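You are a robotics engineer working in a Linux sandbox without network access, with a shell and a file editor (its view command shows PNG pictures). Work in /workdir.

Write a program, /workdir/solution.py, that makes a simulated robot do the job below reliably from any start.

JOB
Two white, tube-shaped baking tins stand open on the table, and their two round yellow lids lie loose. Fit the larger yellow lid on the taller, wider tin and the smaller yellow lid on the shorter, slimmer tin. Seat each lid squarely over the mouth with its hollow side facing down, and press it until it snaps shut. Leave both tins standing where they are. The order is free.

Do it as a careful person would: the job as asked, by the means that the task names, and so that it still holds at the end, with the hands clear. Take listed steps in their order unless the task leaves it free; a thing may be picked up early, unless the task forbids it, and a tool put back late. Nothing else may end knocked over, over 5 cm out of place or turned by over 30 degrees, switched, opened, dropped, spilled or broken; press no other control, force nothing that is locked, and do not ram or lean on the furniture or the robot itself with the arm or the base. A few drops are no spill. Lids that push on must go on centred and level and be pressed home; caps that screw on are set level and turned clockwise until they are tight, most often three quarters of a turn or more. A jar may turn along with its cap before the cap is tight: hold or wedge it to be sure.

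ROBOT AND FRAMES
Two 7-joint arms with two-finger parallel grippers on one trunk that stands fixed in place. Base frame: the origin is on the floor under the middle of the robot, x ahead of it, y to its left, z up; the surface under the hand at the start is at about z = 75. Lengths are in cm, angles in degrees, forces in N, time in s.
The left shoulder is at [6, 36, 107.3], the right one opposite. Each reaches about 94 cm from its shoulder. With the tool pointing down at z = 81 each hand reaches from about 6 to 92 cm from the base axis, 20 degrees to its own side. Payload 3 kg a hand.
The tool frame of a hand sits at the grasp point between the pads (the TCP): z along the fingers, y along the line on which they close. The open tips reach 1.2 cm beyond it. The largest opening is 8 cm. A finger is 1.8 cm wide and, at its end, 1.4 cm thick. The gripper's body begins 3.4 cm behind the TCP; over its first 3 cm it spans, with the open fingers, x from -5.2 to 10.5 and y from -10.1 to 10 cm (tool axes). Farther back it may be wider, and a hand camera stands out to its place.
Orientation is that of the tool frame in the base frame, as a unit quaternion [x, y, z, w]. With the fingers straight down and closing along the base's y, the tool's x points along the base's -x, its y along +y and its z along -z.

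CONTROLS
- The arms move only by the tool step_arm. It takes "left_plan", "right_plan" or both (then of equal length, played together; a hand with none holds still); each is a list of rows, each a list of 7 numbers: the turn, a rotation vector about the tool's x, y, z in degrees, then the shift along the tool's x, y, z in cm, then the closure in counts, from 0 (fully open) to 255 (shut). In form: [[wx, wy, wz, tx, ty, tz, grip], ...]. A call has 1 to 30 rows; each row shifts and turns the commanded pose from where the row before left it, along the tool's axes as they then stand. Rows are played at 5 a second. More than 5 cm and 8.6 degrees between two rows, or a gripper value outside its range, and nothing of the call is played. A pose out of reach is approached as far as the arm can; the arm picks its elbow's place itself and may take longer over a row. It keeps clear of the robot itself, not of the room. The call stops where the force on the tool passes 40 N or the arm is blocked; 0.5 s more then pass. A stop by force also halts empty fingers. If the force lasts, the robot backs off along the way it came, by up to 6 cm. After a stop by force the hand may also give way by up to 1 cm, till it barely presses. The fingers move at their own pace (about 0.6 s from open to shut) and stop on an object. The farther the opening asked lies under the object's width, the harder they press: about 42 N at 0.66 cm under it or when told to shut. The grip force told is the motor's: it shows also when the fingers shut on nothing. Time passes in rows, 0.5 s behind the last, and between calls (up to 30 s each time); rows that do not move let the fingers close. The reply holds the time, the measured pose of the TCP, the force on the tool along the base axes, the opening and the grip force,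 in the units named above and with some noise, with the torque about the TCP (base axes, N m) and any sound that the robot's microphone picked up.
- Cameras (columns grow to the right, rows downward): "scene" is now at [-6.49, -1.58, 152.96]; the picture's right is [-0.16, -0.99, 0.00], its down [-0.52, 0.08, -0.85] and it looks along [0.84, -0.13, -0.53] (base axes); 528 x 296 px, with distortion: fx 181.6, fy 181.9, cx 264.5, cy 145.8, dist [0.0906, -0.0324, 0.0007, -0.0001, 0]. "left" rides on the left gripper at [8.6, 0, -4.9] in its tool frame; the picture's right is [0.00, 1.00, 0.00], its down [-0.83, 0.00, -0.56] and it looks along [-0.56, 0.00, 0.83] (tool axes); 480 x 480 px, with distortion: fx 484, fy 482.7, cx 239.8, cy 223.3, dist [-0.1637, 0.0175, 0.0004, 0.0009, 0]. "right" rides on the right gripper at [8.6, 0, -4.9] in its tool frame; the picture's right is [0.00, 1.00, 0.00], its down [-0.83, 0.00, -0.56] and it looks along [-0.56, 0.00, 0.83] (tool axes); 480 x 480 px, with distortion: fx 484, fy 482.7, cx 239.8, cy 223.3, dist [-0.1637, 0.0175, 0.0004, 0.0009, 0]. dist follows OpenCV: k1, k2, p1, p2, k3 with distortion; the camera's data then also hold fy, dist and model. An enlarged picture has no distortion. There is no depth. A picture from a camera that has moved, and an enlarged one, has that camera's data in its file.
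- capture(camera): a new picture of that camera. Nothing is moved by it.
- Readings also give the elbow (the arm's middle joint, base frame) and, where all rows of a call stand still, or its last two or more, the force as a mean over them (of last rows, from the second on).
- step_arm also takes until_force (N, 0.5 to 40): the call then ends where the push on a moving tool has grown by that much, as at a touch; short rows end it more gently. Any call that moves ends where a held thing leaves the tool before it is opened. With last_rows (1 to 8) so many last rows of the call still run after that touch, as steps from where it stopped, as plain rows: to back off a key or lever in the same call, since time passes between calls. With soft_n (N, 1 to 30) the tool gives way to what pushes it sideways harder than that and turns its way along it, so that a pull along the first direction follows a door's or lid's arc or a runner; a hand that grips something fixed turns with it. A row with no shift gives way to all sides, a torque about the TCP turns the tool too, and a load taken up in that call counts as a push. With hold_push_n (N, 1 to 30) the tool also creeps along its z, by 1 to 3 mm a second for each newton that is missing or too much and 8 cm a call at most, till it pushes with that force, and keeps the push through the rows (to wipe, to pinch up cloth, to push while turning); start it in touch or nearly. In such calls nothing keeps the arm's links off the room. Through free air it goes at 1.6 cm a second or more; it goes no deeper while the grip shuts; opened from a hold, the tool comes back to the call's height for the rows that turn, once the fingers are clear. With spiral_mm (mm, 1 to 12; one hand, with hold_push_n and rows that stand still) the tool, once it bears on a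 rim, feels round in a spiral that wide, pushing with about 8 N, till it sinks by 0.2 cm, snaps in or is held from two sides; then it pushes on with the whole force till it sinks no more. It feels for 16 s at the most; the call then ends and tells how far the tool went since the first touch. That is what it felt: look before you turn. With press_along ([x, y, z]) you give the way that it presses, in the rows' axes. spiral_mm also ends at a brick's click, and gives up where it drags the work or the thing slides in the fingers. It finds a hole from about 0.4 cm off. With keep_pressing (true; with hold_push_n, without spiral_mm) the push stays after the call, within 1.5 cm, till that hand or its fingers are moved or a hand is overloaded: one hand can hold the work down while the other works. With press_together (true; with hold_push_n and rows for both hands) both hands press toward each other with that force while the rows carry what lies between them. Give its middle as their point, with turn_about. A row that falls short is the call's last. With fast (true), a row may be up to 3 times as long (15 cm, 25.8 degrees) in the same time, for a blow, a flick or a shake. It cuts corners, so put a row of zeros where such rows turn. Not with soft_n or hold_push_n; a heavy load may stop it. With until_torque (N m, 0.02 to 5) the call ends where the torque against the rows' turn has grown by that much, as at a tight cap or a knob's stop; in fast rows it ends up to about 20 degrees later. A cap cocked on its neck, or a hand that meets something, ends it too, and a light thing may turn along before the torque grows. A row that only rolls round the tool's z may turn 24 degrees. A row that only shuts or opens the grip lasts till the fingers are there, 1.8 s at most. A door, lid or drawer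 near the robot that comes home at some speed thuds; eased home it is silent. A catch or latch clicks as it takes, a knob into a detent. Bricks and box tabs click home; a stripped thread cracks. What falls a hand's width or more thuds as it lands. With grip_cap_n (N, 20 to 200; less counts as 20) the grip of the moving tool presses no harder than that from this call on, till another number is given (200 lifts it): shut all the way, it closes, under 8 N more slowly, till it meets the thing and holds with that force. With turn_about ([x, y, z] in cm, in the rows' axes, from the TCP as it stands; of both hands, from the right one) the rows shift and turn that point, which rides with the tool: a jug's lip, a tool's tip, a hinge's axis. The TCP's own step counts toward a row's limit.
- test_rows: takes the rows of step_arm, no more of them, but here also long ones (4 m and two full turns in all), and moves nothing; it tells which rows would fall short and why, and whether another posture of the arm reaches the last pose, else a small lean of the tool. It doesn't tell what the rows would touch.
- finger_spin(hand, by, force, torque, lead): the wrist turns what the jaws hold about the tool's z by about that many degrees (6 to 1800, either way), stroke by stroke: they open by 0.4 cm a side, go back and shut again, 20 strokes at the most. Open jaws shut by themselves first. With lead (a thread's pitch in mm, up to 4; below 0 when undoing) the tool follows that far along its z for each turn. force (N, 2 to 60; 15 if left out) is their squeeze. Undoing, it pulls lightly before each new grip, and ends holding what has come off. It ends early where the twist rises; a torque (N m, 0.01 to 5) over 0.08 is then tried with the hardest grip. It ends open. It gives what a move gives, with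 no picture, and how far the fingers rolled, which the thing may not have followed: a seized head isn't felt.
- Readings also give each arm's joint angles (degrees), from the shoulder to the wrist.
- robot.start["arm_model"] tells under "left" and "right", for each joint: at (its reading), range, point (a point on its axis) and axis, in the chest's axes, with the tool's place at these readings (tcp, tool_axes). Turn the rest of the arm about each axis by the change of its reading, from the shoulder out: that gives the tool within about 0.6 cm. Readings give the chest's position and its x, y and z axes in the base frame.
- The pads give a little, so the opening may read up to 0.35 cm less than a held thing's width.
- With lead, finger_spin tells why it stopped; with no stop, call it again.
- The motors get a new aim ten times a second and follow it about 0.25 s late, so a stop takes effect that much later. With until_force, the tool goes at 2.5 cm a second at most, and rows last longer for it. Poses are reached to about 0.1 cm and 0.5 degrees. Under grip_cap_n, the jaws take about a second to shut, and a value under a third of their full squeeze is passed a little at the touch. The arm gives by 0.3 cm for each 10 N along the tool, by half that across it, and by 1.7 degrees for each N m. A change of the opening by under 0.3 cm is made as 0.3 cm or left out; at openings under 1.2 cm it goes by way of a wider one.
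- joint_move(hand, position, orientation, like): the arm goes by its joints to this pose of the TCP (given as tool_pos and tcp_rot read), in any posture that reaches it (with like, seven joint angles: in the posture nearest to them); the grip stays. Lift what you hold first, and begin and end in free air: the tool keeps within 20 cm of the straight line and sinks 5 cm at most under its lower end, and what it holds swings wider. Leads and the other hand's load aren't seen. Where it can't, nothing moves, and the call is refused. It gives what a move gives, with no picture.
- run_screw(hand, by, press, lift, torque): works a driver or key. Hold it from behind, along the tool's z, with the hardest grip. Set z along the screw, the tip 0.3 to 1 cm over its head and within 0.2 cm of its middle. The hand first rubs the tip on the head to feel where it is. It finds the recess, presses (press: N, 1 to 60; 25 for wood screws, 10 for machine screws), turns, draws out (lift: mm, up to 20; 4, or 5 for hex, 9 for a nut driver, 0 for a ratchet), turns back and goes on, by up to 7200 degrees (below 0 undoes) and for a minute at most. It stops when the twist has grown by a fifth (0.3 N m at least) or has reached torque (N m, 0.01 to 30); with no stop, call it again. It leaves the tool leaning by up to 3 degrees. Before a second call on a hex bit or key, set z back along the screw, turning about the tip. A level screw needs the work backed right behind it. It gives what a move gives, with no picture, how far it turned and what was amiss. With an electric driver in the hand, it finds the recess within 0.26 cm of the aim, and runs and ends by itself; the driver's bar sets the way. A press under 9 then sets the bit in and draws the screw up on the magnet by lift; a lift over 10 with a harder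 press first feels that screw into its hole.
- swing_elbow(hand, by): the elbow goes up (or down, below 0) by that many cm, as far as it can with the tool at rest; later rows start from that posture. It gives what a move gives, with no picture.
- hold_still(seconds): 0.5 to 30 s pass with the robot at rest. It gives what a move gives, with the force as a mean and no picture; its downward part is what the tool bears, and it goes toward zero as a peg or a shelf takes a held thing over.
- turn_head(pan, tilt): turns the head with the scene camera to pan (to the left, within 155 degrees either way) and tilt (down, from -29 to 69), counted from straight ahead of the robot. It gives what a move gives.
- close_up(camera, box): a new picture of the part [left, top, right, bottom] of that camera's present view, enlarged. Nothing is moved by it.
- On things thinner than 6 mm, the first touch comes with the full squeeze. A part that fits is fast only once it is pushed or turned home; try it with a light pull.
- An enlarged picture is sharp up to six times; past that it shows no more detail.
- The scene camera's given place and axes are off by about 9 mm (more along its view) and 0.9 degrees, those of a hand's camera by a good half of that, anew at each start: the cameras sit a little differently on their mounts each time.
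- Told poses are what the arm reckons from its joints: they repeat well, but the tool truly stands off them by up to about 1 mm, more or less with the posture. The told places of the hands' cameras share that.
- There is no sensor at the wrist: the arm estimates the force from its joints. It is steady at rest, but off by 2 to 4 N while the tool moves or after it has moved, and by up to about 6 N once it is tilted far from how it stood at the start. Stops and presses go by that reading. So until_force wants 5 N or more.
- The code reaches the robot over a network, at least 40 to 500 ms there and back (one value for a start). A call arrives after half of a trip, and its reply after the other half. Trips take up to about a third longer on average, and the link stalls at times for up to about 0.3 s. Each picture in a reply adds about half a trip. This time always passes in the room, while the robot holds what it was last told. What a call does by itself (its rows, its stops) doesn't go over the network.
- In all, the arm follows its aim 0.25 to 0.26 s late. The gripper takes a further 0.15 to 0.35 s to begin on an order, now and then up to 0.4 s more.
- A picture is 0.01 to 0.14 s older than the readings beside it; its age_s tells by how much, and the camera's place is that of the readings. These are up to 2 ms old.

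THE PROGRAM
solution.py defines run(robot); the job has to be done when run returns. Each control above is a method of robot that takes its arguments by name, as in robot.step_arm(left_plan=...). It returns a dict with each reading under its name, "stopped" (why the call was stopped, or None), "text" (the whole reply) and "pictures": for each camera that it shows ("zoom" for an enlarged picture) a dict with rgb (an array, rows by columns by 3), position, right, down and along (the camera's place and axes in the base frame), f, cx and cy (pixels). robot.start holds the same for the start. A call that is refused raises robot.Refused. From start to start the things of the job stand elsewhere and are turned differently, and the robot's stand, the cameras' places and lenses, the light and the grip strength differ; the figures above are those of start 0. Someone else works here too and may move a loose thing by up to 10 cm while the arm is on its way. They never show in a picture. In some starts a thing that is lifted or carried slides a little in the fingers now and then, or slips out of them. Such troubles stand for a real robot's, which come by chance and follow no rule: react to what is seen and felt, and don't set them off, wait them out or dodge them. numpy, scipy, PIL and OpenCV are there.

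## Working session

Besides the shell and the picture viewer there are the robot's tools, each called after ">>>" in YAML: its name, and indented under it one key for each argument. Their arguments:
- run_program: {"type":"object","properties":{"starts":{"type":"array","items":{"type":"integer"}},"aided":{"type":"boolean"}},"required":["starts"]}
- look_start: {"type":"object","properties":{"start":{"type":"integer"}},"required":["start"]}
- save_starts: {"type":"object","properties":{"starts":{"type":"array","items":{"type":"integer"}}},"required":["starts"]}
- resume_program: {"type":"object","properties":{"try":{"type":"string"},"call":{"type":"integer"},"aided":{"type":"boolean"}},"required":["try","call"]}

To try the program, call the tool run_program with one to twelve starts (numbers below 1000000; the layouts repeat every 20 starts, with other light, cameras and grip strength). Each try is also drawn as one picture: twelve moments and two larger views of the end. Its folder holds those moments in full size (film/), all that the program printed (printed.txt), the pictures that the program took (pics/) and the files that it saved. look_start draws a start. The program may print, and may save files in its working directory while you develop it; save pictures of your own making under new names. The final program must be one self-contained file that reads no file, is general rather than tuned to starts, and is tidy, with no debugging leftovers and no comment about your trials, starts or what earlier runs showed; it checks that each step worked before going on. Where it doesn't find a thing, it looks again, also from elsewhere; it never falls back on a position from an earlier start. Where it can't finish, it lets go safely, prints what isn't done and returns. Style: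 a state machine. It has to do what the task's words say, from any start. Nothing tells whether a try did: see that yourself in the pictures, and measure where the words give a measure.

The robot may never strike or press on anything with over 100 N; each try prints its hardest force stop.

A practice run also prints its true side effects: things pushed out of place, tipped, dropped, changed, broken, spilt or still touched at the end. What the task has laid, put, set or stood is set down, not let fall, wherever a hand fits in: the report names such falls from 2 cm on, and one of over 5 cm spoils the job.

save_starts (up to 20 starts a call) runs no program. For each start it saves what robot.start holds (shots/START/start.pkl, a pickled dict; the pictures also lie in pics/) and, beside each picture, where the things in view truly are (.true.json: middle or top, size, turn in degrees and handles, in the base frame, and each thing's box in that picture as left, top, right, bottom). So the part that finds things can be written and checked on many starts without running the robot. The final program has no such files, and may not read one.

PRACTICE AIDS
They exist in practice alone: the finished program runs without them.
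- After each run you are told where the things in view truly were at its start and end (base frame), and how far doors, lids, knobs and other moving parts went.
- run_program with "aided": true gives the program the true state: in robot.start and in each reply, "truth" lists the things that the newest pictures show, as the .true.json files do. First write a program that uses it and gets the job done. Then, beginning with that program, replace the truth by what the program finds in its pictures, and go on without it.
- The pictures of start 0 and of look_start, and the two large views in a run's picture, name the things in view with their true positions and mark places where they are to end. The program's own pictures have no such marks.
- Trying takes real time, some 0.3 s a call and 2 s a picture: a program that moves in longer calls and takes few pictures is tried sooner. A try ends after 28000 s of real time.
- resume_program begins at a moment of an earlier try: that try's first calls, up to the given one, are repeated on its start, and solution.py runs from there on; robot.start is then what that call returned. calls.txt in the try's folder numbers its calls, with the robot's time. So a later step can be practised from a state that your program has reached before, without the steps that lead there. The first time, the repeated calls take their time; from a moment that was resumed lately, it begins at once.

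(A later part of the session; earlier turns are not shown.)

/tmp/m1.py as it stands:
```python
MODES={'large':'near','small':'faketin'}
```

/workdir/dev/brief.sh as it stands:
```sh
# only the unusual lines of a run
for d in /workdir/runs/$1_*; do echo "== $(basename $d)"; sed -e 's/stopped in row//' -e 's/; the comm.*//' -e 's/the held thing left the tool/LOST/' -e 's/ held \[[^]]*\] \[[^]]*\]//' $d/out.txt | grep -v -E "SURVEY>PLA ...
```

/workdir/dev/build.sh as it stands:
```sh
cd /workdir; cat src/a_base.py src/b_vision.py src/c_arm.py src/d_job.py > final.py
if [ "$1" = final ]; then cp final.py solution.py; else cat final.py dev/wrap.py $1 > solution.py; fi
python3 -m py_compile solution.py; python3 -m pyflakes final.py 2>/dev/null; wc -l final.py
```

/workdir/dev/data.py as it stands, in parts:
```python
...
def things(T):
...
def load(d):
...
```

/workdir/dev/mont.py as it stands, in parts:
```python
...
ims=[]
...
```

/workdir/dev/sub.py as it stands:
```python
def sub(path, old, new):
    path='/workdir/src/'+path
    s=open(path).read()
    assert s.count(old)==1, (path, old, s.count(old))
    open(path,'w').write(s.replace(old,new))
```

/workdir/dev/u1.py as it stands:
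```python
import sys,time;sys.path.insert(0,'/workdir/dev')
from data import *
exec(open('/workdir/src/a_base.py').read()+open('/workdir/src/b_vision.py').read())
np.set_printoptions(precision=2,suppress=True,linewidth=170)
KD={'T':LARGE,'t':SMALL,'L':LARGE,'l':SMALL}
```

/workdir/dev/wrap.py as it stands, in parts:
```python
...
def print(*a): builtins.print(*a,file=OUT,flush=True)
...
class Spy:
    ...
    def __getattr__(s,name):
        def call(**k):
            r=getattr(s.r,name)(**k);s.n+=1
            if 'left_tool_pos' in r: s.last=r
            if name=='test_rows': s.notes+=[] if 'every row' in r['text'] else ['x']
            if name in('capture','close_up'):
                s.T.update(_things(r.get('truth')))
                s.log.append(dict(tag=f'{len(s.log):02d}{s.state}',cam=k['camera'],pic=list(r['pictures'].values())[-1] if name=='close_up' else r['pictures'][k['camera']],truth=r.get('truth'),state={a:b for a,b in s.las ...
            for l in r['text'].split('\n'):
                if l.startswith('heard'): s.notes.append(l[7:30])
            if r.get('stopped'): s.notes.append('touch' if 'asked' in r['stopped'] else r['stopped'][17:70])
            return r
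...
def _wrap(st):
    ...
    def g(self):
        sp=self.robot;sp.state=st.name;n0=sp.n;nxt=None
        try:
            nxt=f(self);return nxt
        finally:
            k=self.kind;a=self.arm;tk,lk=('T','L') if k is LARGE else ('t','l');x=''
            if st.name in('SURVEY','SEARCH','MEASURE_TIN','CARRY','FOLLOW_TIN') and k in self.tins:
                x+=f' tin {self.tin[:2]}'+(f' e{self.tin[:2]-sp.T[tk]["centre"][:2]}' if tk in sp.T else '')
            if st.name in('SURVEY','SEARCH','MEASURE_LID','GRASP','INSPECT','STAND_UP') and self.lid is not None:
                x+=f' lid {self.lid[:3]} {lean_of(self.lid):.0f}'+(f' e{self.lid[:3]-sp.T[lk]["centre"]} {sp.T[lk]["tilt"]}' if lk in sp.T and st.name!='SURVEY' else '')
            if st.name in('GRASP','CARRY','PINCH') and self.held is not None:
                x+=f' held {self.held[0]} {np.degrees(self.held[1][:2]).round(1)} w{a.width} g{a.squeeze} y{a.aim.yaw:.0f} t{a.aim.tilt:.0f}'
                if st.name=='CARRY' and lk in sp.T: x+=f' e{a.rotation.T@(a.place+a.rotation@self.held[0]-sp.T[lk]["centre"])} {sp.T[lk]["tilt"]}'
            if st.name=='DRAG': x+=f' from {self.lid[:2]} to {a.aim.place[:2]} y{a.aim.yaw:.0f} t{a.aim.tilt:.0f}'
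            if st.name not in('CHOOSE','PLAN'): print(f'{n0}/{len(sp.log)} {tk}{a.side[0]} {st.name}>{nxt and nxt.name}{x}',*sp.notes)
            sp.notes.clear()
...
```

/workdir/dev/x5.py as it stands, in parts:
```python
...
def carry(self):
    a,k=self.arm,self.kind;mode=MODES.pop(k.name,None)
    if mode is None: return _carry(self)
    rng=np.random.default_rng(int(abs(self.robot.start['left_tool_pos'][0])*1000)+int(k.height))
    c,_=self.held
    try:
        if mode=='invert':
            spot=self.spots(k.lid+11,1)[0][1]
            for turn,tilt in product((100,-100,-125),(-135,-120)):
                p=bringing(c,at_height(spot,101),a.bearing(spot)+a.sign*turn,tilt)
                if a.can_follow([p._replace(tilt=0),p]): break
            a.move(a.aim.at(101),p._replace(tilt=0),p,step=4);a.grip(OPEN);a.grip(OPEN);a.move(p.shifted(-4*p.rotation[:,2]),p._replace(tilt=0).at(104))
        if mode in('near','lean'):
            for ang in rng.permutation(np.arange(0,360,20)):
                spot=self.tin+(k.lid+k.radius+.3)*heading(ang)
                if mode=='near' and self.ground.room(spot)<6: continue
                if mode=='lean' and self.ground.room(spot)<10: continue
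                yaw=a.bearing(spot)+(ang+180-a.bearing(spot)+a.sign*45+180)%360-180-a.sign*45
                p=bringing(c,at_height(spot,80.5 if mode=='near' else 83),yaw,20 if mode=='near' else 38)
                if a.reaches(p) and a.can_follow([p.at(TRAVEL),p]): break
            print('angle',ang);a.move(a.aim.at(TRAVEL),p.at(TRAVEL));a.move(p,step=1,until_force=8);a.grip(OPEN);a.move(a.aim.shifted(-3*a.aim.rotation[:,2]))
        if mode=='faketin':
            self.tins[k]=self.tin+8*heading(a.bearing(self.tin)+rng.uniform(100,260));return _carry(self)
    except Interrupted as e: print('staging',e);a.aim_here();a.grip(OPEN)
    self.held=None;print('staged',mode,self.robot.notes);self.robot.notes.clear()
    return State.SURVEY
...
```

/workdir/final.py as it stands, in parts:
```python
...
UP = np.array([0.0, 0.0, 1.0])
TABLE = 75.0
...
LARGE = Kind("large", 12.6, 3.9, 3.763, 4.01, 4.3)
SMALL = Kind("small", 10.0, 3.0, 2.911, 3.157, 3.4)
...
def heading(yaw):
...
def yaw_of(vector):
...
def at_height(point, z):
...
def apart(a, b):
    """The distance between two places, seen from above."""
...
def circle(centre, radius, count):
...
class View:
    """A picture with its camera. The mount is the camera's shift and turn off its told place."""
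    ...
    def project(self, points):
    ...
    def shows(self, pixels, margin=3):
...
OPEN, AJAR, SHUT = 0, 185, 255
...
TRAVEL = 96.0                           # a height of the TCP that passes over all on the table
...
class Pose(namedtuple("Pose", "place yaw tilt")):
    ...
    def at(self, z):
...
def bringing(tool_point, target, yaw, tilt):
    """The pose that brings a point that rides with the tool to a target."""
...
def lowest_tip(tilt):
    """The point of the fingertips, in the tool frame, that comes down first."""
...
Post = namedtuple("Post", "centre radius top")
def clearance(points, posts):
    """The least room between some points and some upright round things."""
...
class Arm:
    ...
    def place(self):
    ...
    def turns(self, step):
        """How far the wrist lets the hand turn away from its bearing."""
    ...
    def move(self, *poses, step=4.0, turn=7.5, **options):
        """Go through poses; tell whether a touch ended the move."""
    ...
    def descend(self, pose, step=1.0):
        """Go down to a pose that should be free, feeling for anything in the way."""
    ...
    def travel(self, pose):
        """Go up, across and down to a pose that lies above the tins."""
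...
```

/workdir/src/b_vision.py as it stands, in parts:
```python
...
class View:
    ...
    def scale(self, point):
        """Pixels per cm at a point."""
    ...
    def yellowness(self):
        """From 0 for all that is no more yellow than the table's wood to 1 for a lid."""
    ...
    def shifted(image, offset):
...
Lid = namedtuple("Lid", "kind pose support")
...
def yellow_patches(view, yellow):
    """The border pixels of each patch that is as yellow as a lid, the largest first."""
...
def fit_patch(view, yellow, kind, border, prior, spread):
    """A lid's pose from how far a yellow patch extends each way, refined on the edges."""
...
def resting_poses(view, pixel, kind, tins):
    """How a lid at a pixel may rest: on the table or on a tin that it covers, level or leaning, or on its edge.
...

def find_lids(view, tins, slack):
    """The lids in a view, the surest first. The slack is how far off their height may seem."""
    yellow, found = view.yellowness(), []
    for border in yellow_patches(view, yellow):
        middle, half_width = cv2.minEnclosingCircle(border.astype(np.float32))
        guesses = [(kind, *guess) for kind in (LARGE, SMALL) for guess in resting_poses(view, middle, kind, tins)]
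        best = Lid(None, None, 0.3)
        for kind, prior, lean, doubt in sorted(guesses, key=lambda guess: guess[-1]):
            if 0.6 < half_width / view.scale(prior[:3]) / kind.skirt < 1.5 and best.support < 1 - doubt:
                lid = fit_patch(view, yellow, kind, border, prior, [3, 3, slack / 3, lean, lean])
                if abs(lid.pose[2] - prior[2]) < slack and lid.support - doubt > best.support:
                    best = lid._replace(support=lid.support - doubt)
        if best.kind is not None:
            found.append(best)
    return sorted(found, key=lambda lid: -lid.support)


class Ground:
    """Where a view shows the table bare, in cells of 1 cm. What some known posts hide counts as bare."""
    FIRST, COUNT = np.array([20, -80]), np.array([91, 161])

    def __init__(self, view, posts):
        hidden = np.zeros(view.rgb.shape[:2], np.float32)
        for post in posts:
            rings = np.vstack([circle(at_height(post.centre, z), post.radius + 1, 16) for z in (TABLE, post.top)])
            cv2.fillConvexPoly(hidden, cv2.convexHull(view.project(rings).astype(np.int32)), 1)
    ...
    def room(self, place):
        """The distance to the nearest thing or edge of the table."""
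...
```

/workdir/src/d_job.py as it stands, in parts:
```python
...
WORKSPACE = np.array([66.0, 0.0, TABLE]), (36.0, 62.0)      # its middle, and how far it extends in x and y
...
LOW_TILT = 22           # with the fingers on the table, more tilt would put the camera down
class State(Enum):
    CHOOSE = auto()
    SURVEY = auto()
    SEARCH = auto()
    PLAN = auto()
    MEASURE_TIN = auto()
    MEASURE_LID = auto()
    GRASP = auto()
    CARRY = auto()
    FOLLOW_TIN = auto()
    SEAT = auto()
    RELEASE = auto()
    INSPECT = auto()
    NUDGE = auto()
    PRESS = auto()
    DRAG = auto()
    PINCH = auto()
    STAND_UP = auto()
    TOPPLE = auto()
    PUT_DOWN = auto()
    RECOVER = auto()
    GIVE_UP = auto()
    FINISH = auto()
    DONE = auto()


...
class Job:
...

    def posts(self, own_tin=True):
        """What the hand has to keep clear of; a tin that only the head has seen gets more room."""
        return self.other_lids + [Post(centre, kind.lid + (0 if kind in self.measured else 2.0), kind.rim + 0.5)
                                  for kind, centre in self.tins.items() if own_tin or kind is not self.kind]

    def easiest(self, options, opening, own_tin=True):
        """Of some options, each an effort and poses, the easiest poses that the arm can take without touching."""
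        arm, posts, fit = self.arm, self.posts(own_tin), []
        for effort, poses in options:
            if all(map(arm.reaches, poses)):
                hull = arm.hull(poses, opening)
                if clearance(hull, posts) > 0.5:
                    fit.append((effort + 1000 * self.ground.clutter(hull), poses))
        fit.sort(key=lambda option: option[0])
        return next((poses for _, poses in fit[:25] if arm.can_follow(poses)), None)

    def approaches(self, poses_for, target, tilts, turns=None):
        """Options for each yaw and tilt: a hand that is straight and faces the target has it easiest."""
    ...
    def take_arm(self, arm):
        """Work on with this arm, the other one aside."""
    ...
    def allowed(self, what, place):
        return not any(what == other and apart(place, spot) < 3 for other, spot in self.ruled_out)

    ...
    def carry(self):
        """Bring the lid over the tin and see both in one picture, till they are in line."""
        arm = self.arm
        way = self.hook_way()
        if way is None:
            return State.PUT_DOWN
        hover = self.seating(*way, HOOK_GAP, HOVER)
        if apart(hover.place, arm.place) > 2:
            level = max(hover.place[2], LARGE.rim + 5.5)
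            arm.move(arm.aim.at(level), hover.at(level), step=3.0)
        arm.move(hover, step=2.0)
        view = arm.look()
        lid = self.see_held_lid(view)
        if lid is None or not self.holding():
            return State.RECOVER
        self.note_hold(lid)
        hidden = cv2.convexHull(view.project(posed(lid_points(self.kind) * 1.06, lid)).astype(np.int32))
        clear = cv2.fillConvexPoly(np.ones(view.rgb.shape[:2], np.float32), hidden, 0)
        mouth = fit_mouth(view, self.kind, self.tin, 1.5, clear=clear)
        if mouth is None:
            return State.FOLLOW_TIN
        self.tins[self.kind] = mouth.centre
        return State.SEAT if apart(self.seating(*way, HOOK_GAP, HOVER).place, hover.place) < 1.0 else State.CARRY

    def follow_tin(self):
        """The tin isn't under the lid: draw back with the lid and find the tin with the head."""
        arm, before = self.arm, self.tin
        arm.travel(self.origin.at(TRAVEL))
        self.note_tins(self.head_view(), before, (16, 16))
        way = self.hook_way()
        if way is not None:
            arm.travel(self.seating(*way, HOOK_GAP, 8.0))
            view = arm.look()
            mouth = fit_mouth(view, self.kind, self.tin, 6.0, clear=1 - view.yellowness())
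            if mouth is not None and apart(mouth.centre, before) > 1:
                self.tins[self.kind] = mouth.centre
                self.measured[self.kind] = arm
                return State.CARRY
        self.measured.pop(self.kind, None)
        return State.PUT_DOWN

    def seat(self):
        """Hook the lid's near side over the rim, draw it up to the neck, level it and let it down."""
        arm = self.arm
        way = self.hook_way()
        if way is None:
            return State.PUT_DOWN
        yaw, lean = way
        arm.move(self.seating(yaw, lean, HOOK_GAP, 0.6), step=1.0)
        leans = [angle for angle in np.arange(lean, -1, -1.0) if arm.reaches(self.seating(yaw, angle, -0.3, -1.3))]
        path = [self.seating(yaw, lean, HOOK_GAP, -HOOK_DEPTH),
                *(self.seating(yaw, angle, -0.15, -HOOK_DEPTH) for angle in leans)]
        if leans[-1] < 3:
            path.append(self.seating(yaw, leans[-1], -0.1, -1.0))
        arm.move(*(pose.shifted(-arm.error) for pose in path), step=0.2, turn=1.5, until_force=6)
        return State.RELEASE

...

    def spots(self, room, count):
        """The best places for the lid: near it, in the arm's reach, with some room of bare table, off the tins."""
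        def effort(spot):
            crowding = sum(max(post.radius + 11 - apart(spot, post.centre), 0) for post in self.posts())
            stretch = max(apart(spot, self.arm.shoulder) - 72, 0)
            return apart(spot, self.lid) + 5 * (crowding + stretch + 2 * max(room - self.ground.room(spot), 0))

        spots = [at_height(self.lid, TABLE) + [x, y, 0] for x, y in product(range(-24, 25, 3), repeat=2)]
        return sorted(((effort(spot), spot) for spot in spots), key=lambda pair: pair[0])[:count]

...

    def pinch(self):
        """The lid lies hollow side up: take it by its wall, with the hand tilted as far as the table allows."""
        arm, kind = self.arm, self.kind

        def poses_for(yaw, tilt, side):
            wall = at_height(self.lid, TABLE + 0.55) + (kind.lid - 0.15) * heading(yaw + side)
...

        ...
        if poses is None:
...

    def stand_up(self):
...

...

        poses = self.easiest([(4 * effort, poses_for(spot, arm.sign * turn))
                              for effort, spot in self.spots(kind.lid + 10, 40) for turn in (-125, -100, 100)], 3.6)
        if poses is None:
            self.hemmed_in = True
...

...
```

View /tmp/m.png

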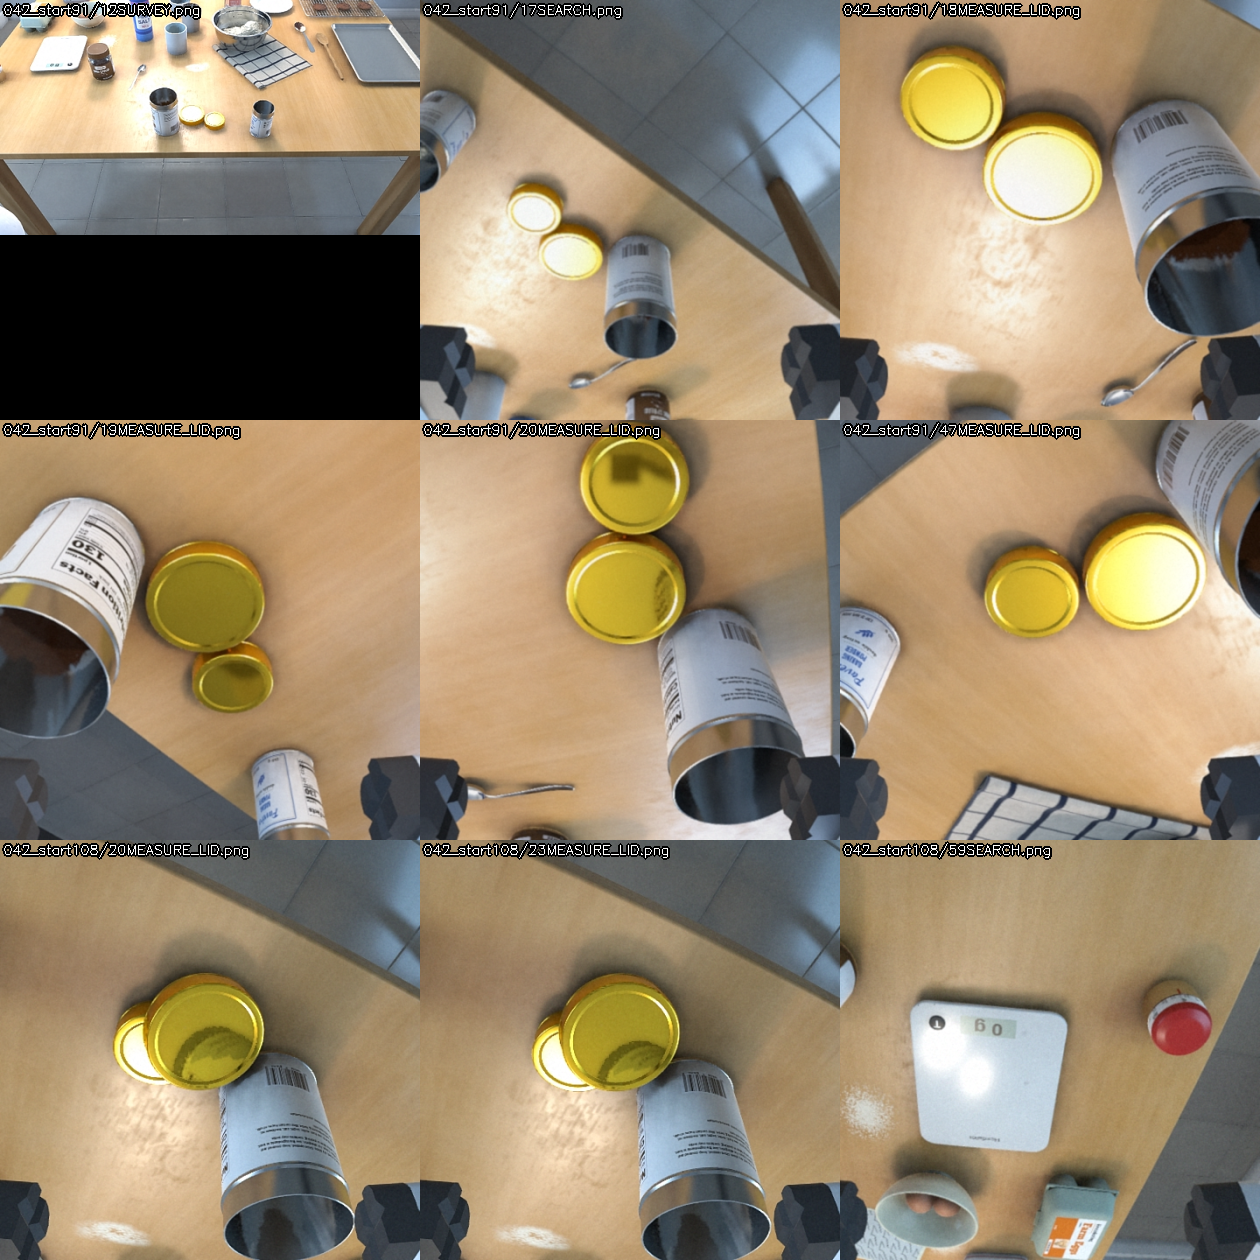

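```bash
cd /workdir && cat > /tmp/e2.py <<'EOF'
import sys; sys.path.insert(0,'/workdir/dev')
from sub import sub
s=open('/workdir/src/b_vision.py').read()
a=s.index('def find_lids(');b=s.index('class Ground:')
s=s[:a]+'''def halves(border):
    """The two parts of a patch that has a waist, as where two lids touch; else the whole patch."""
    steps = np.abs(np.subtract.outer(np.arange(len(border)), np.arange(len(border))))
    way_round = np.minimum(steps, len(border) - steps)
    waist = (np.linalg.norm(border[:, None] - border, axis=2) + 3) / (way_round + 1)
    first, last = sorted(np.unravel_index(waist.argmin(), waist.shape))
    return [border[first:last], np.vstack([border[last:], border[:first]])] if waist.min() < 0.45 else [border]


def find_lids(view, tins, slack):
    """The lids in a view, the surest first. The slack is how far off their height may seem."""
    def best_lid(border):
        middle, half_width = cv2.minEnclosingCircle(border.astype(np.float32))
        guesses = [(kind, *guess) for kind in (LARGE, SMALL) for guess in resting_poses(view, middle, kind, tins)]
        best = Lid(None, None, 0.3)
        for kind, prior, lean, doubt in sorted(guesses, key=lambda guess: guess[-1]):
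            if 0.6 < half_width / view.scale(prior[:3]) / kind.skirt < 1.5 and best.support < 1 - doubt:
                lid = fit_patch(view, yellow, kind, border, prior, [3, 3, slack / 3, lean, lean])
                if abs(lid.pose[2] - prior[2]) < slack and lid.support - doubt > best.support:
                    best = lid._replace(support=lid.support - doubt)
        return best

    yellow, found = view.yellowness(), []
    for patch in yellow_patches(view, yellow):
        whole, parts = best_lid(patch), halves(patch)
        lids = [best_lid(part) for part in parts] if whole.support < 0.8 and len(parts) > 1 else [whole]
        found += lids if max(lid.support for lid in lids) > whole.support else [whole]
    return sorted((lid for lid in found if lid.kind is not None), key=lambda lid: -lid.support)


'''+s[b:]
open('/workdir/src/b_vision.py','w').write(s)

s=open('/workdir/src/d_job.py').read()
a=s.index('    def follow_tin(self):');b=s.index('    def seat(self):')
s=s[:a]+s[b:]
a=s.index('    def spots(self, room, count):');b=s.index('    def pinch(self):')
s=s[:a]+'''    def spots(self, offsets, room):
        """Places for the lid, each with an effort: best near it, in the arm's reach, with room, off other things."""
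        def effort(spot):
            crowding = sum(max(post.radius + 11 - apart(spot, post.centre), 0) for post in self.posts())
            stretch = max(apart(spot, self.arm.shoulder) - 72, 0)
            return apart(spot, self.lid) + 5 * (crowding + stretch + 2 * max(room - self.ground.room(spot), 0))

        spots = at_height(self.lid, TABLE) + offsets
        return sorted(zip(map(effort, spots), spots), key=lambda pair: pair[0])

    def drag(self):
        """Bring the lid to a better spot: push it from behind or, with no room there, draw it by its top."""
        kind, lid = self.kind, at_height(self.lid, TABLE)
        if self.lid[2] > TABLE + kind.lid + 1.5:
            return State.GIVE_UP

        def slides_to(spot):
            path = np.linspace(lid, spot, 12)
            return (self.ground.room(spot) >= min(kind.lid - 1, self.ground.room(lid))
                    and all(clearance(path, [post]) > min(kind.lid, clearance(path[:1], [post]) - 0.05)
                            for post in self.posts(lids=False)))

        def poses_for(yaw, tilt, spot, ahead):
            pose = bringing(lowest_tip(tilt), lid + ahead * heading(yaw_of(spot - lid)) + 0.7 * UP, yaw, tilt)
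            return [pose.shifted(share * (spot - lid)) for share in (0, 0.5, 1)]

        spots = [spot for _, spot in self.spots(circle(0, 8, 24), kind.lid + 5) if slides_to(spot)]
        arms = sorted(self.arms, key=lambda arm: apart(lid, arm.shoulder))
        for arm, ahead, spot in product(arms, (-kind.lid - 2.2, -kind.lid / 2, kind.lid / 4), spots):
            self.take_arm(arm)
            options = self.approaches(partial(poses_for, spot=spot, ahead=ahead), lid, (0, 10, 20), arm.turns(20))
            poses = self.easiest(options, 0.0, lids=False)
            if poses is not None:
                arm.closure = SHUT
                arm.travel(poses[0].at(TRAVEL))
                arm.descend(poses[0].shifted((2 * (self.lid[2] - TABLE) + 1.2) * UP))
                arm.move(poses[0], step=0.3, until_force=6)
                pressing = arm.aim.shifted(-0.3 * UP)
                arm.move(pressing, pressing.shifted(spot - lid), step=0.6, until_force=20)
                arm.move(arm.aim.shifted(3 * UP), step=1.0)
                self.hemmed_in = False
                return State.SURVEY
        return State.GIVE_UP

'''+s[b:]
open('/workdir/src/d_job.py','w').write(s)
sub('d_job.py','    FOLLOW_TIN = auto()\n','')
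sub('d_job.py','''        if mouth is None:
            return State.FOLLOW_TIN
''','''        if mouth is None:
            del self.measured[self.kind]
            return State.PUT_DOWN
''')
sub('d_job.py','''        poses = self.easiest([(4 * effort, poses_for(spot, arm.sign * turn))
                              for effort, spot in self.spots(kind.lid + 10, 40) for turn in (-125, -100, 100)], 3.6)
''','''        spots = self.spots([[x, y, 0] for x, y in product(range(-24, 25, 3), repeat=2)], kind.lid + 10)
        poses = self.easiest([(4 * effort, poses_for(spot, arm.sign * turn))
                              for effort, spot in spots[:40] for turn in (-125, -100, 100)], 3.6)
''')
sub('d_job.py','''    def posts(self, own_tin=True):
        """What the hand has to keep clear of; a tin that only the head has seen gets more room."""
        return self.other_lids + [Post(centre, kind.lid + (0 if kind in self.measured else 2.0), kind.rim + 0.5)
                                  for kind, centre in self.tins.items() if own_tin or kind is not self.kind]

    def easiest(self, options, opening, own_tin=True):''','''    def posts(self, own_tin=True, lids=True):
        """What the hand has to keep clear of; a tin that only the head has seen gets more room."""
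        tins = [Post(centre, kind.lid + (0 if kind in self.measured else 2.0), kind.rim + 0.5)
                for kind, centre in self.tins.items() if own_tin or kind is not self.kind]
        return tins + self.other_lids if lids else tins

    def easiest(self, options, opening, **which_posts):''')
sub('d_job.py','self.arm, self.posts(own_tin), []','self.arm, self.posts(**which_posts), []')
sub('d_job.py','''        return not any(what == other and apart(place, spot) < 3 for other, spot in self.ruled_out)''','''        middle, span = WORKSPACE
        return ((np.abs(place[:2] - middle[:2]) < span).all()
                and not any(what == other and apart(place, spot) < 3 for other, spot in self.ruled_out))''')
EOF
python3 /tmp/e2.py && sed -i 's/self.spots(k.lid+11,1)\[0\]\[1\]/self.spots([[x,y,0] for x,y in product(range(-24,25,3),repeat=2)],k.lid+11)[0][1]/' dev/x5.py && bash dev/build.sh final && cat dev/data.py dev/u1.py
```

```text
1279 final.py
import pickle,glob,numpy as np,sys
def things(T):
    out={}
    if not T: return out
    if isinstance(T,dict):
        L=[]
        for v in T.values():
            if isinstance(v,list): L+=v
            elif isinstance(v,dict): L+=v.get('things',[])
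        T=L
    for t in T:
        if 'size' not in t: continue
        if t['name']=='cocoa tin': out['T']=t
        if 'powder tin' in t['name']: out['t']=t
        if t['name']=='lid' and max(t['size'])>8.3: out['L']=t
        if t['name']=='lid' and 6.6<max(t['size'])<7.1: out['l']=t
    return out
def load(d):
    L=pickle.load(open(d+'/log.pkl','rb'))
    for e in L: e['T']=things(e['truth'])
    return {e['tag']:e for e in L}
D24=sorted(glob.glob('/workdir/runs/024_start*'))
D25=sorted(glob.glob('/workdir/runs/025_start*'))
import sys,time;sys.path.insert(0,'/workdir/dev')
from data import *
exec(open('/workdir/src/a_base.py').read()+open('/workdir/src/b_vision.py').read())
np.set_printoptions(precision=2,suppress=True,linewidth=170)
KD={'T':LARGE,'t':SMALL,'L':LARGE,'l':SMALL}
```

```bash
cd /workdir && cat > dev/v9.py <<'EOF'
exec(open('/workdir/dev/u1.py').read())
from multiprocessing import Pool
def one(d):
    out=[];n=0
    try: L=load(d)
    except Exception: return out,0
    tins={};last={}
    for tag,e in list(L.items())[:45]:
        T=e['T'];last.update(T)
        for k in 'Tt':
            if k in T: tins[KD[k]]=at_height(T[k]['centre'],KD[k].rim)
        head=e['cam']=='scene'
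        if not e['truth'] or not any(s in tag for s in('SURVEY','SEARCH','MEASURE_LID','INSPECT')): continue
        if (head or 'INSPECT' in tag) and 'dist' in e['pic']: continue
        v=View(e['pic']);t0=time.time();lids=find_lids(v,tins,2.5 if head else 2.0);n+=1
        tol=6 if head else 1.5
        for k in 'Ll':
            f=next((l for l in lids if l.kind is KD[k] and abs(l.pose[0]-66)<36 and abs(l.pose[1])<62),None)
            t=last.get(k)
            if f is not None and (t is None or apart(f.pose,t['centre'])>tol or abs(f.pose[2]-t['centre'][2])>2):
                out.append(f"{d[14:]} {tag} FALSE {k} {f.pose} {f.support:.2f} true {t and t['centre']} {t and t['tilt']} {k in T}")
            if f is None and k in T and v.shows(v.project(circle(np.array(t['centre']),KD[k].lid,8))).all():
                out.append(f"{d[14:]} {tag} miss {k} {t['centre']} {t['tilt']}")
    return out,n
if __name__=='__main__':
    ds=sorted(sum((glob.glob(f'/workdir/runs/{p}_start*') for p in sys.argv[1:]),[]))
    with Pool(2) as p: R=p.map(one,ds)
    print(sum(n for _,n in R),'views')
    for o,_ in R:
        for l in o[:14]: print(l)
EOF
time python3 dev/v9.py 042 040 032 | cut -c1-150 | head -80
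```

```text
183 views
032_start102 01SURVEY FALSE L [72.24 26.08 76.47  0.2  -0.25] 0.72 true None None False
032_start102 01SURVEY FALSE l [70.84 -2.76 75.92  0.01 -0.1 ] 0.79 true None None False
032_start102 38SURVEY FALSE L [78.56 15.94 76.36 -0.01  0.01] 0.40 true [64.1, 14.0, 87.0] 0 False
032_start102 38SURVEY FALSE l [ 62.47 -12.18  76.44  -0.02  -0.08] 1.00 true [68.0, -2.0, 75.9] 0 False
032_start102 42SURVEY FALSE l [ 71.34 -11.03  77.26  -0.05  -0.33] 0.99 true [60.3, -11.3, 75.9] 180 False
032_start6 01SURVEY FALSE L [66.66 20.43 75.65  0.05 -0.08] 0.74 true None None False
032_start6 01SURVEY FALSE l [64.72 -7.3  75.43  0.01  0.01] 1.00 true None None False
032_start64 01SURVEY FALSE l [ 42.91   1.84  75.5  -12.62   5.98] 0.82 true None None False
032_start80 01SURVEY FALSE L [62.86 18.65 75.82  0.07 -0.04] 0.54 true None None False
032_start80 01SURVEY FALSE l [60.38 -9.46 76.53  0.06 -0.15] 0.92 true None None False
040_start101 01SURVEY FALSE L [58.86 21.45 74.76 -0.04  0.15] 0.78 true None None False
040_start101 01SURVEY FALSE l [56.57 -6.61 74.83 -0.02  0.05] 0.89 true None None False
040_start101 19SURVEY FALSE L [59.93 14.24 76.01 -0.01 -0.03] 0.38 true [58.6, 22.5, 75.9] 0 False
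040_start107 01SURVEY FALSE L [65.91 17.91 75.6   0.05 -0.05] 0.52 true None None False
040_start107 01SURVEY FALSE l [ 63.67 -10.67  76.05  -0.06  -0.1 ] 0.90 true None None False
040_start107 12SURVEY FALSE L [59.68  6.7  76.48 -0.02 -0.01] 0.52 true [65.0, 16.0, 75.9] 0 False
040_start108 01SURVEY FALSE L [68.28 16.47 76.17  0.11 -0.04] 0.56 true None None False
040_start108 01SURVEY FALSE l [ 65.31 -12.19  77.35  -0.05  -0.32] 0.99 true None None False
040_start108 12SURVEY FALSE L [63.08 -9.75 76.76  0.06 -0.12] 0.58 true [65.0, 16.0, 75.9] 0 False
040_start108 20MEASURE_LID miss l [63.0, -12.1, 75.9] 0
040_start108 21MEASURE_LID miss L [59.9, -9.7, 77.0] 15
040_start108 21MEASURE_LID miss l [63.0, -12.1, 75.9] 0
040_start108 22MEASURE_LID miss l [63.0, -12.1, 75.9] 0
040_start108 25SEARCH FALSE L [ 63.01 -11.58  75.83  -9.72  12.55] 0.40 true [59.9, -9.7, 77.0] 15 True
040_start108 25SEARCH miss l [63.0, -12.1, 75.9] 0
040_start108 26SEARCH miss l [63.0, -12.1, 75.9] 0
040_start108 27SEARCH miss l [63.0, -12.1, 75.9] 0
040_start108 32SEARCH miss l [63.0, -12.1, 75.9] 0
040_start108 37SEARCH FALSE L [ 63.   -11.59  75.84  -8.45  12.63] 0.35 true [59.9, -9.7, 77.0] 15 True
040_start108 37SEARCH miss l [63.0, -12.1, 75.9] 0
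040_start83 01SURVEY FALSE L [67.59 14.84 75.79  0.07 -0.05] 0.53 true None None False
040_start83 01SURVEY FALSE l [ 64.18 -13.27  77.4   -0.04  -0.31] 0.89 true None None False
040_start83 12SURVEY FALSE L [75.25 -1.84 76.36 -0.02 -0.03] 0.70 true [65.0, 16.0, 75.9] 0 False
040_start83 30MEASURE_LID FALSE l [96.98  0.98 76.1  -4.57 14.23] 0.85 true [63.0, -12.0, 75.9] 0 True
040_start83 34MEASURE_LID FALSE l [96.93  0.97 76.1  -3.82 13.76] 0.81 true [63.0, -12.0, 75.9] 0 True
042_start108 01SURVEY FALSE L [68.28 16.47 76.17  0.11 -0.04] 0.56 true None None False
042_start108 01SURVEY FALSE l [ 65.31 -12.19  77.35  -0.05  -0.32] 0.99 true None None False
042_start108 12SURVEY FALSE L [ 63.57  -9.86  76.81   2.1  -15.4 ] 0.58 true [65.0, 16.0, 75.9] 0 False
042_start108 20MEASURE_LID miss l [63.0, -12.0, 75.9] 0
042_start108 23MEASURE_LID miss l [63.0, -12.0, 75.9] 0
042_start108 26SEARCH miss l [63.0, -12.0, 75.9] 0
042_start108 27SEARCH miss l [63.0, -12.0, 75.9] 0
042_start108 28SEARCH miss l [63.0, -12.0, 75.9] 0
042_start108 32SEARCH miss l [63.0, -12.0, 75.9] 0
042_start108 34SEARCH miss l [63.0, -12.0, 75.9] 0
042_start108 44SEARCH miss l [63.0, -12.0, 75.9] 0
042_start91 01SURVEY FALSE L [65.3  27.15 76.22  0.15 -0.09] 0.64 true None None False
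042_start91 01SURVEY FALSE l [63.81 -1.42 76.05  0.01 -0.01] 0.77 true None None False
042_start91 12SURVEY FALSE L [66.59  5.79 75.85  0.07  0.01] 0.50 true [65.0, 26.0, 75.9] 0 False
042_start91 18MEASURE_LID miss l [63.0, -2.0, 75.9] 0
042_start94 01SURVEY FALSE L [67.88 20.   76.24  0.11 -0.14] 0.68 true None None False
042_start94 01SURVEY FALSE l [65.13 -8.16 76.6  -0.02 -0.22] 0.87 true None None False
042_start94 30MEASURE_LID FALSE l [91.05 21.76 76.01 -9.54  6.81] 0.88 true [63.0, -7.0, 75.9] 0 True
real	0m33.793s
user	0m53.071s
sys	0m1.326s
```

```bash
cd /workdir && python3 dev/mont.py /tmp/m.png 3 480 runs/040_start83/{30MEASURE_LID,34MEASURE_LID}.png runs/042_start94/30MEASURE_LID.png; grep -n -A8 "97\." runs/040_start83/out.txt | cut -c1-140 | head -14
```

```text
18:89/31 tr MEASURE_LID>PLAN lid [97.52  1.85 75.98] 15 e[34.52 13.85  0.08] 0
19-91/32 tr MEASURE_LID>SURVEY
20-93/34 tr SURVEY>PLAN tin [ 72.92 -43.12] e[ 0.02 -0.02] lid [ 64.17 -13.27  77.39] 0
21-97/35 tr MEASURE_LID>GRASP lid [ 62.92 -12.08  76.1 ] 0 e[-0.08 -0.08  0.2 ] 0
22-99/36 tr GRASP>CARRY lid [ 62.99 -12.03  75.94] 0 e[-0.01 -0.03  0.04] 0 held [ 0.06 -0.04  0.6 ] [0.1 0.1] w6.75 g29.1 y23 t0 touch
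23-angle 220
24-staged lean []
25-116/38 tr SURVEY>PLAN tin [ 72.92 -43.12] e[ 0.02 -0.02] lid [ 66.84 -49.78  77.29] 0
26-120/39 tr MEASURE_LID>GRASP lid [ 65.64 -48.93  76.03] 0 e[-0.06  0.07  0.13] 0
```

View /tmp/m.png

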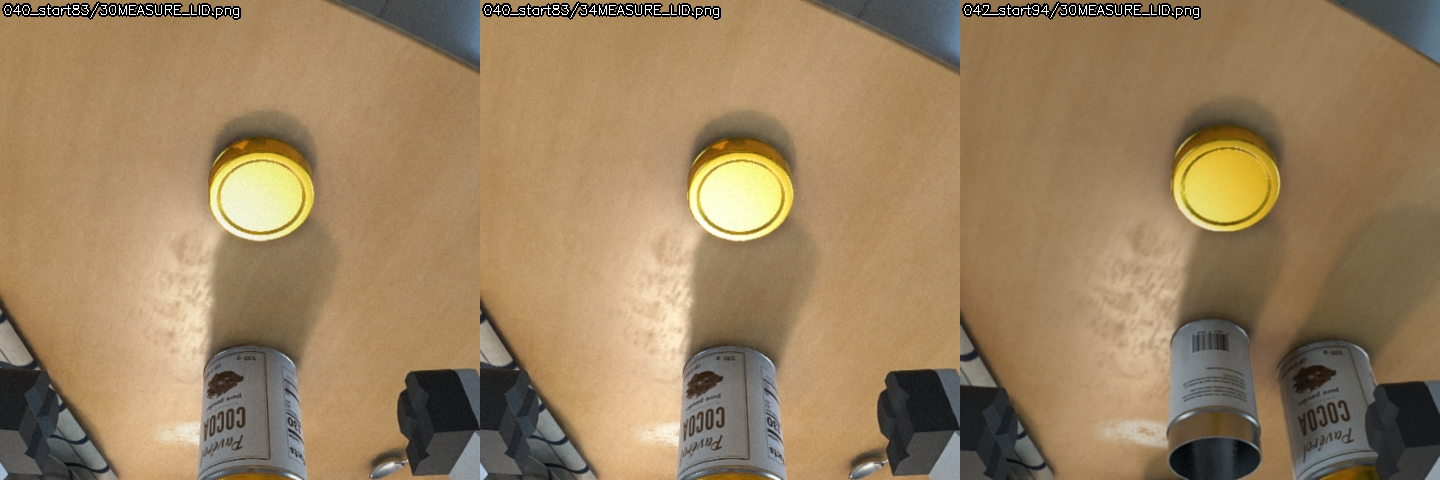

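```bash
cd /workdir && python3 - <<'EOF'
import sys; sys.path.insert(0,'/workdir/dev')
from sub import sub
sub('b_vision.py','''                if abs(lid.pose[2] - prior[2]) < slack and lid.support - doubt > best.support:
''','''                plausible = abs(lid.pose[2] - prior[2]) < slack and view.shows(view.project(lid.pose[:3]))
                if plausible and lid.support - doubt > best.support:
''')
EOF
sed -i 's/if f is not None and (t is None/if f is not None and not head and (t is None/' dev/v9.py
time python3 dev/v9.py 042 040 032 033 034 035 036 037 038 039| grep -v "start108.*miss l" | cut -c1-150 | head -60
cat > /tmp/t.py <<'EOF'
exec(open('/workdir/dev/u1.py').read())
L=load('/workdir/runs/040_start83')
for tag in ('30MEASURE_LID','34MEASURE_LID'):
    print([(l.kind.name,l.pose,round(l.support,2)) for l in find_lids(View(L[tag]['pic']),{},1.2)])
EOF
python3 /tmp/t.py
```

```text
234 views
036_start101 42MEASURE_LID miss l [61.3, -24.1, 75.9] 0
040_start108 21MEASURE_LID miss L [59.9, -9.7, 77.0] 15
040_start108 25SEARCH FALSE L [ 63.01 -11.58  75.83  -9.72  12.55] 0.40 true [59.9, -9.7, 77.0] 15 True
040_start108 37SEARCH FALSE L [ 63.   -11.59  75.84  -8.45  12.63] 0.35 true [59.9, -9.7, 77.0] 15 True
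042_start91 18MEASURE_LID miss l [63.0, -2.0, 75.9] 0
[('small', array([ 63.42, -12.32,  75.6 ,   0.13,  -0.14]), np.float64(0.74))]
[('small', array([ 63.44, -12.34,  75.59,   0.1 ,  -0.12]), np.float64(0.77))]
real	0m40.706s
user	1m6.908s
sys	0m1.224s
```

```bash
cd /workdir && sed -i "s/            r=getattr(s.r,name)(\*\*k);s.n+=1/            assert s.n<480,'too many calls'\n            r=getattr(s.r,name)(**k);s.n+=1/; s/,'FOLLOW_TIN'//" dev/wrap.py && echo "MODES={'large':'near','small':'invert'}" > /tmp/m1.py; bash dev/build.sh "dev/x5.py /tmp/m1.py"
```

```text
1280 final.py
```

>>> run_program:
  starts: [108,91]
  aided: true

```text
start 108: the program ran to its end; ended at 296 s after 171 calls; force stops 0; side effects: none; picture: runs/043_start108/film.png
truly, at the start (base frame, cm): cocoa tin middle [63.9, -2.2, 81.3], turned 164.0 degrees; empty baking powder tin middle [61.9, -28.3, 80.0], turned -59.0 degrees; lid middle [65.0, 16.0, 75.9], turned -90.0 degrees; lid middle [63.0, -12.0, 75.9], turned -90.0 degrees
truly, at the end (base frame, cm): cocoa tin middle [64.0, -2.2, 81.3], turned 164.0 degrees; empty baking powder tin middle [61.9, -28.3, 80.0], turned -59.0 degrees; lid middle [61.9, -28.3, 84.5], turned -34.0 degrees

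start 91: the program ran to its end; ended at 245 s after 146 calls; force stops 0; side effects: none; picture: runs/043_start91/film.png
truly, at the start (base frame, cm): cocoa tin middle [61.4, 12.6, 81.3], turned -161.0 degrees; empty baking powder tin middle [59.5, -15.7, 80.0], turned -162.0 degrees; lid middle [65.0, 26.0, 75.9], turned -90.0 degrees; lid middle [63.0, -2.0, 75.9], turned -90.0 degrees; lid middle [87.0, 37.0, 85.3], turned -80.0 degrees; teaspoon middle [85.0, 25.0, 75.7], turned -15.0 degrees; choc spread jar middle [87.0, 37.0, 80.5], turned -80.0 degrees
truly, at the end (base frame, cm): cocoa tin middle [61.4, 12.6, 81.3], turned -161.0 degrees; empty baking powder tin middle [59.5, -15.7, 80.0], turned -162.0 degrees
truly, parts that move: kitchen scale tare button slides from 0 (shut) to 2 (open) mm: -0 at the start, -0 to -0 on the way, -0 at the end
```

```bash
cd /workdir; bash dev/brief.sh 043 130 "MEASURE_LID>GRASP" | head -60
```

```text
== 043_start108
angle 240
staged near []
53/21 Tr GRASP>DRAG lid [60.09 -9.87 76.95] 13 e[ 0.09 -0.07 -0.05] 15
53/21 Tl DRAG>SURVEY from [60.09 -9.87] to [ 61.59 -10.28] y60 t20
87/29 Tr INSPECT>PRESS lid [64.04 -2.24 87.2 ] 0 e[ 0.14 -0.04  0.1 ] 0
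staged invert ['thud']
159/50 tr INSPECT>PRESS lid [ 62.   -28.42  84.57] 0 e[ 0.1  -0.12 -0.03] 0
time 296.1
== 043_start91
angle 300
staged near []
47/15 Tl GRASP>DRAG lid [65.68  5.27 76.09] 0 e[0.18 0.07 0.19] 0
47/15 Tl DRAG>SURVEY from [65.68  5.27] to [73.29  9.97] y-227 t20 touch
81/23 Tl INSPECT>PRESS lid [61.37 12.51 87.15] 0 e[-0.03 -0.09  0.05] 0
staged invert ['thud']
145/46 tl GRASP>DRAG lid [68.13  9.52 76.19] 0 e[0.03 0.02 0.29] 180
145/46 tr DRAG>GIVE_UP from [68.13  9.52] to [ 48. -52.] y0 t0
Giving up on the small lid.
146/46 tr GIVE_UP>CHOOSE
The small lid is NOT fitted.
time 244.7
```

```bash
cd /workdir && python3 - <<'EOF'
import sys; sys.path.insert(0,'/workdir/dev')
from sub import sub
sub('d_job.py','''        arms = sorted(self.arms, key=lambda arm: apart(lid, arm.shoulder))
        for arm, ahead, spot in product(arms, (-kind.lid - 2.2, -kind.lid / 2, kind.lid / 4), spots):
            self.take_arm(arm)
            options = self.approaches(partial(poses_for, spot=spot, ahead=ahead), lid, (0, 10, 20), arm.turns(20))
            poses = self.easiest(options, 0.0, lids=False)
''','''        arms = sorted(self.arms, key=lambda arm: apart(lid, arm.shoulder))
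        for ahead, arm, spot in product([-kind.lid - 2.2, *kind.lid * np.array([-0.5, 0.2, 0.6])], arms, spots):
            self.take_arm(arm)
            options = self.approaches(partial(poses_for, spot=spot, ahead=ahead), lid, (0, LOW_TILT), arm.turns(20))
            poses = self.easiest(options, 0.0, lids=False)
''')
EOF
cat > /tmp/m1.py <<'EOF'
MODES={}
_run=run
def run(robot):
    p=robot.start['left_tool_pos'];h=int(abs(p[0]*100)+abs(p[1]*100))
    MODES.update([{'large':'lean','small':'near'},{'large':'faketin','small':'invert'},{'large':'invert','small':'lean'},{'large':'near','small':'invert'}][h%4])
    _run(robot)
EOF
echo "MODES={'large':'near','small':'invert'}" > /tmp/m2.py; bash dev/build.sh "dev/x5.py /tmp/m2.py"; grep -n "" runs/043_start91/calls.txt | sed -n '140,146p' | cut -c1-100
```

```text
1280 final.py
140:140 234.4 s step_arm
141:141 234.5 s capture
142:142 234.6 s close_up
143:143 234.7 s test_rows
144:144 238.0 s step_arm
145:145 238.1 s capture
146:146 244.7 s step_arm
```

>>> run_program:
  starts: [91]
  aided: true

```text
start 91: the program ran to its end; ended at 337 s after 220 calls; force stops 0; side effects: baking powder/cap on the floor; picture: runs/044_start91/film.png
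truly, at the start (base frame, cm): cocoa tin middle [61.4, 12.6, 81.3], turned -161.0 degrees; empty baking powder tin middle [59.5, -15.7, 80.0], turned -162.0 degrees; lid middle [65.0, 26.0, 75.9], turned -90.0 degrees; lid middle [63.0, -2.0, 75.9], turned -90.0 degrees; lid middle [87.0, 37.0, 85.3], turned -80.0 degrees; teaspoon middle [85.0, 25.0, 75.7], turned -15.0 degrees; choc spread jar middle [87.0, 37.0, 80.5], turned -80.0 degrees
truly, at the end (base frame, cm): cocoa tin middle [61.5, 12.5, 81.3], turned -159.0 degrees; empty baking powder tin middle [59.5, -15.7, 80.0], turned -162.0 degrees
truly, parts that move: kitchen scale tare button slides from 0 (shut) to 2 (open) mm: -0 at the start, -0 to -0 on the way, -0 at the end; dial turns from 0 (shut) to 355 (open) degrees: 0 at the start, 0 to 0 on the way, 0 at the end
```

```bash
cd /workdir; bash dev/brief.sh 044 130 "MEASURE_LID>GRASP" | head -40;  bash dev/build.sh "dev/x5.py /tmp/m1.py"
```

```text
== 044_start91
angle 300
staged near []
47/15 Tl GRASP>DRAG lid [65.72  5.38 76.09] 0 e[0.12 0.08 0.19] 0
47/15 Tr DRAG>SURVEY from [65.72  5.38] to [64.28  4.94] y115 t22
60/18 Tl GRASP>DRAG lid [59.47  1.71 76.1 ] 0 e[-0.03  0.01  0.2 ] 0
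60/18 Tl DRAG>SURVEY from [59.47  1.71] to [60.91  1.32] y67 t0
93/26 Tl INSPECT>PRESS lid [61.5  12.44 87.15] 0 e[ 0.   -0.06  0.05] 0
staged invert ['thud', 'thud, thud']
138/41 tr SURVEY>SEARCH tin [ 59.56 -15.81] e[ 0.06 -0.11]
142/57 tl SEARCH>SURVEY tin [ 59.56 -15.81] e[ 0.06 -0.11]
177/59 tr SURVEY>SEARCH tin [ 59.56 -15.81] e[ 0.06 -0.11]
181/75 tl SEARCH>SURVEY tin [ 59.56 -15.81] e[ 0.06 -0.11]
216/77 tr SURVEY>SEARCH tin [ 59.56 -15.81] e[ 0.06 -0.11]
Giving up on the small lid.
220/77 tr GIVE_UP>CHOOSE
The small lid is NOT fitted.
time 336.8
1280 final.py
```

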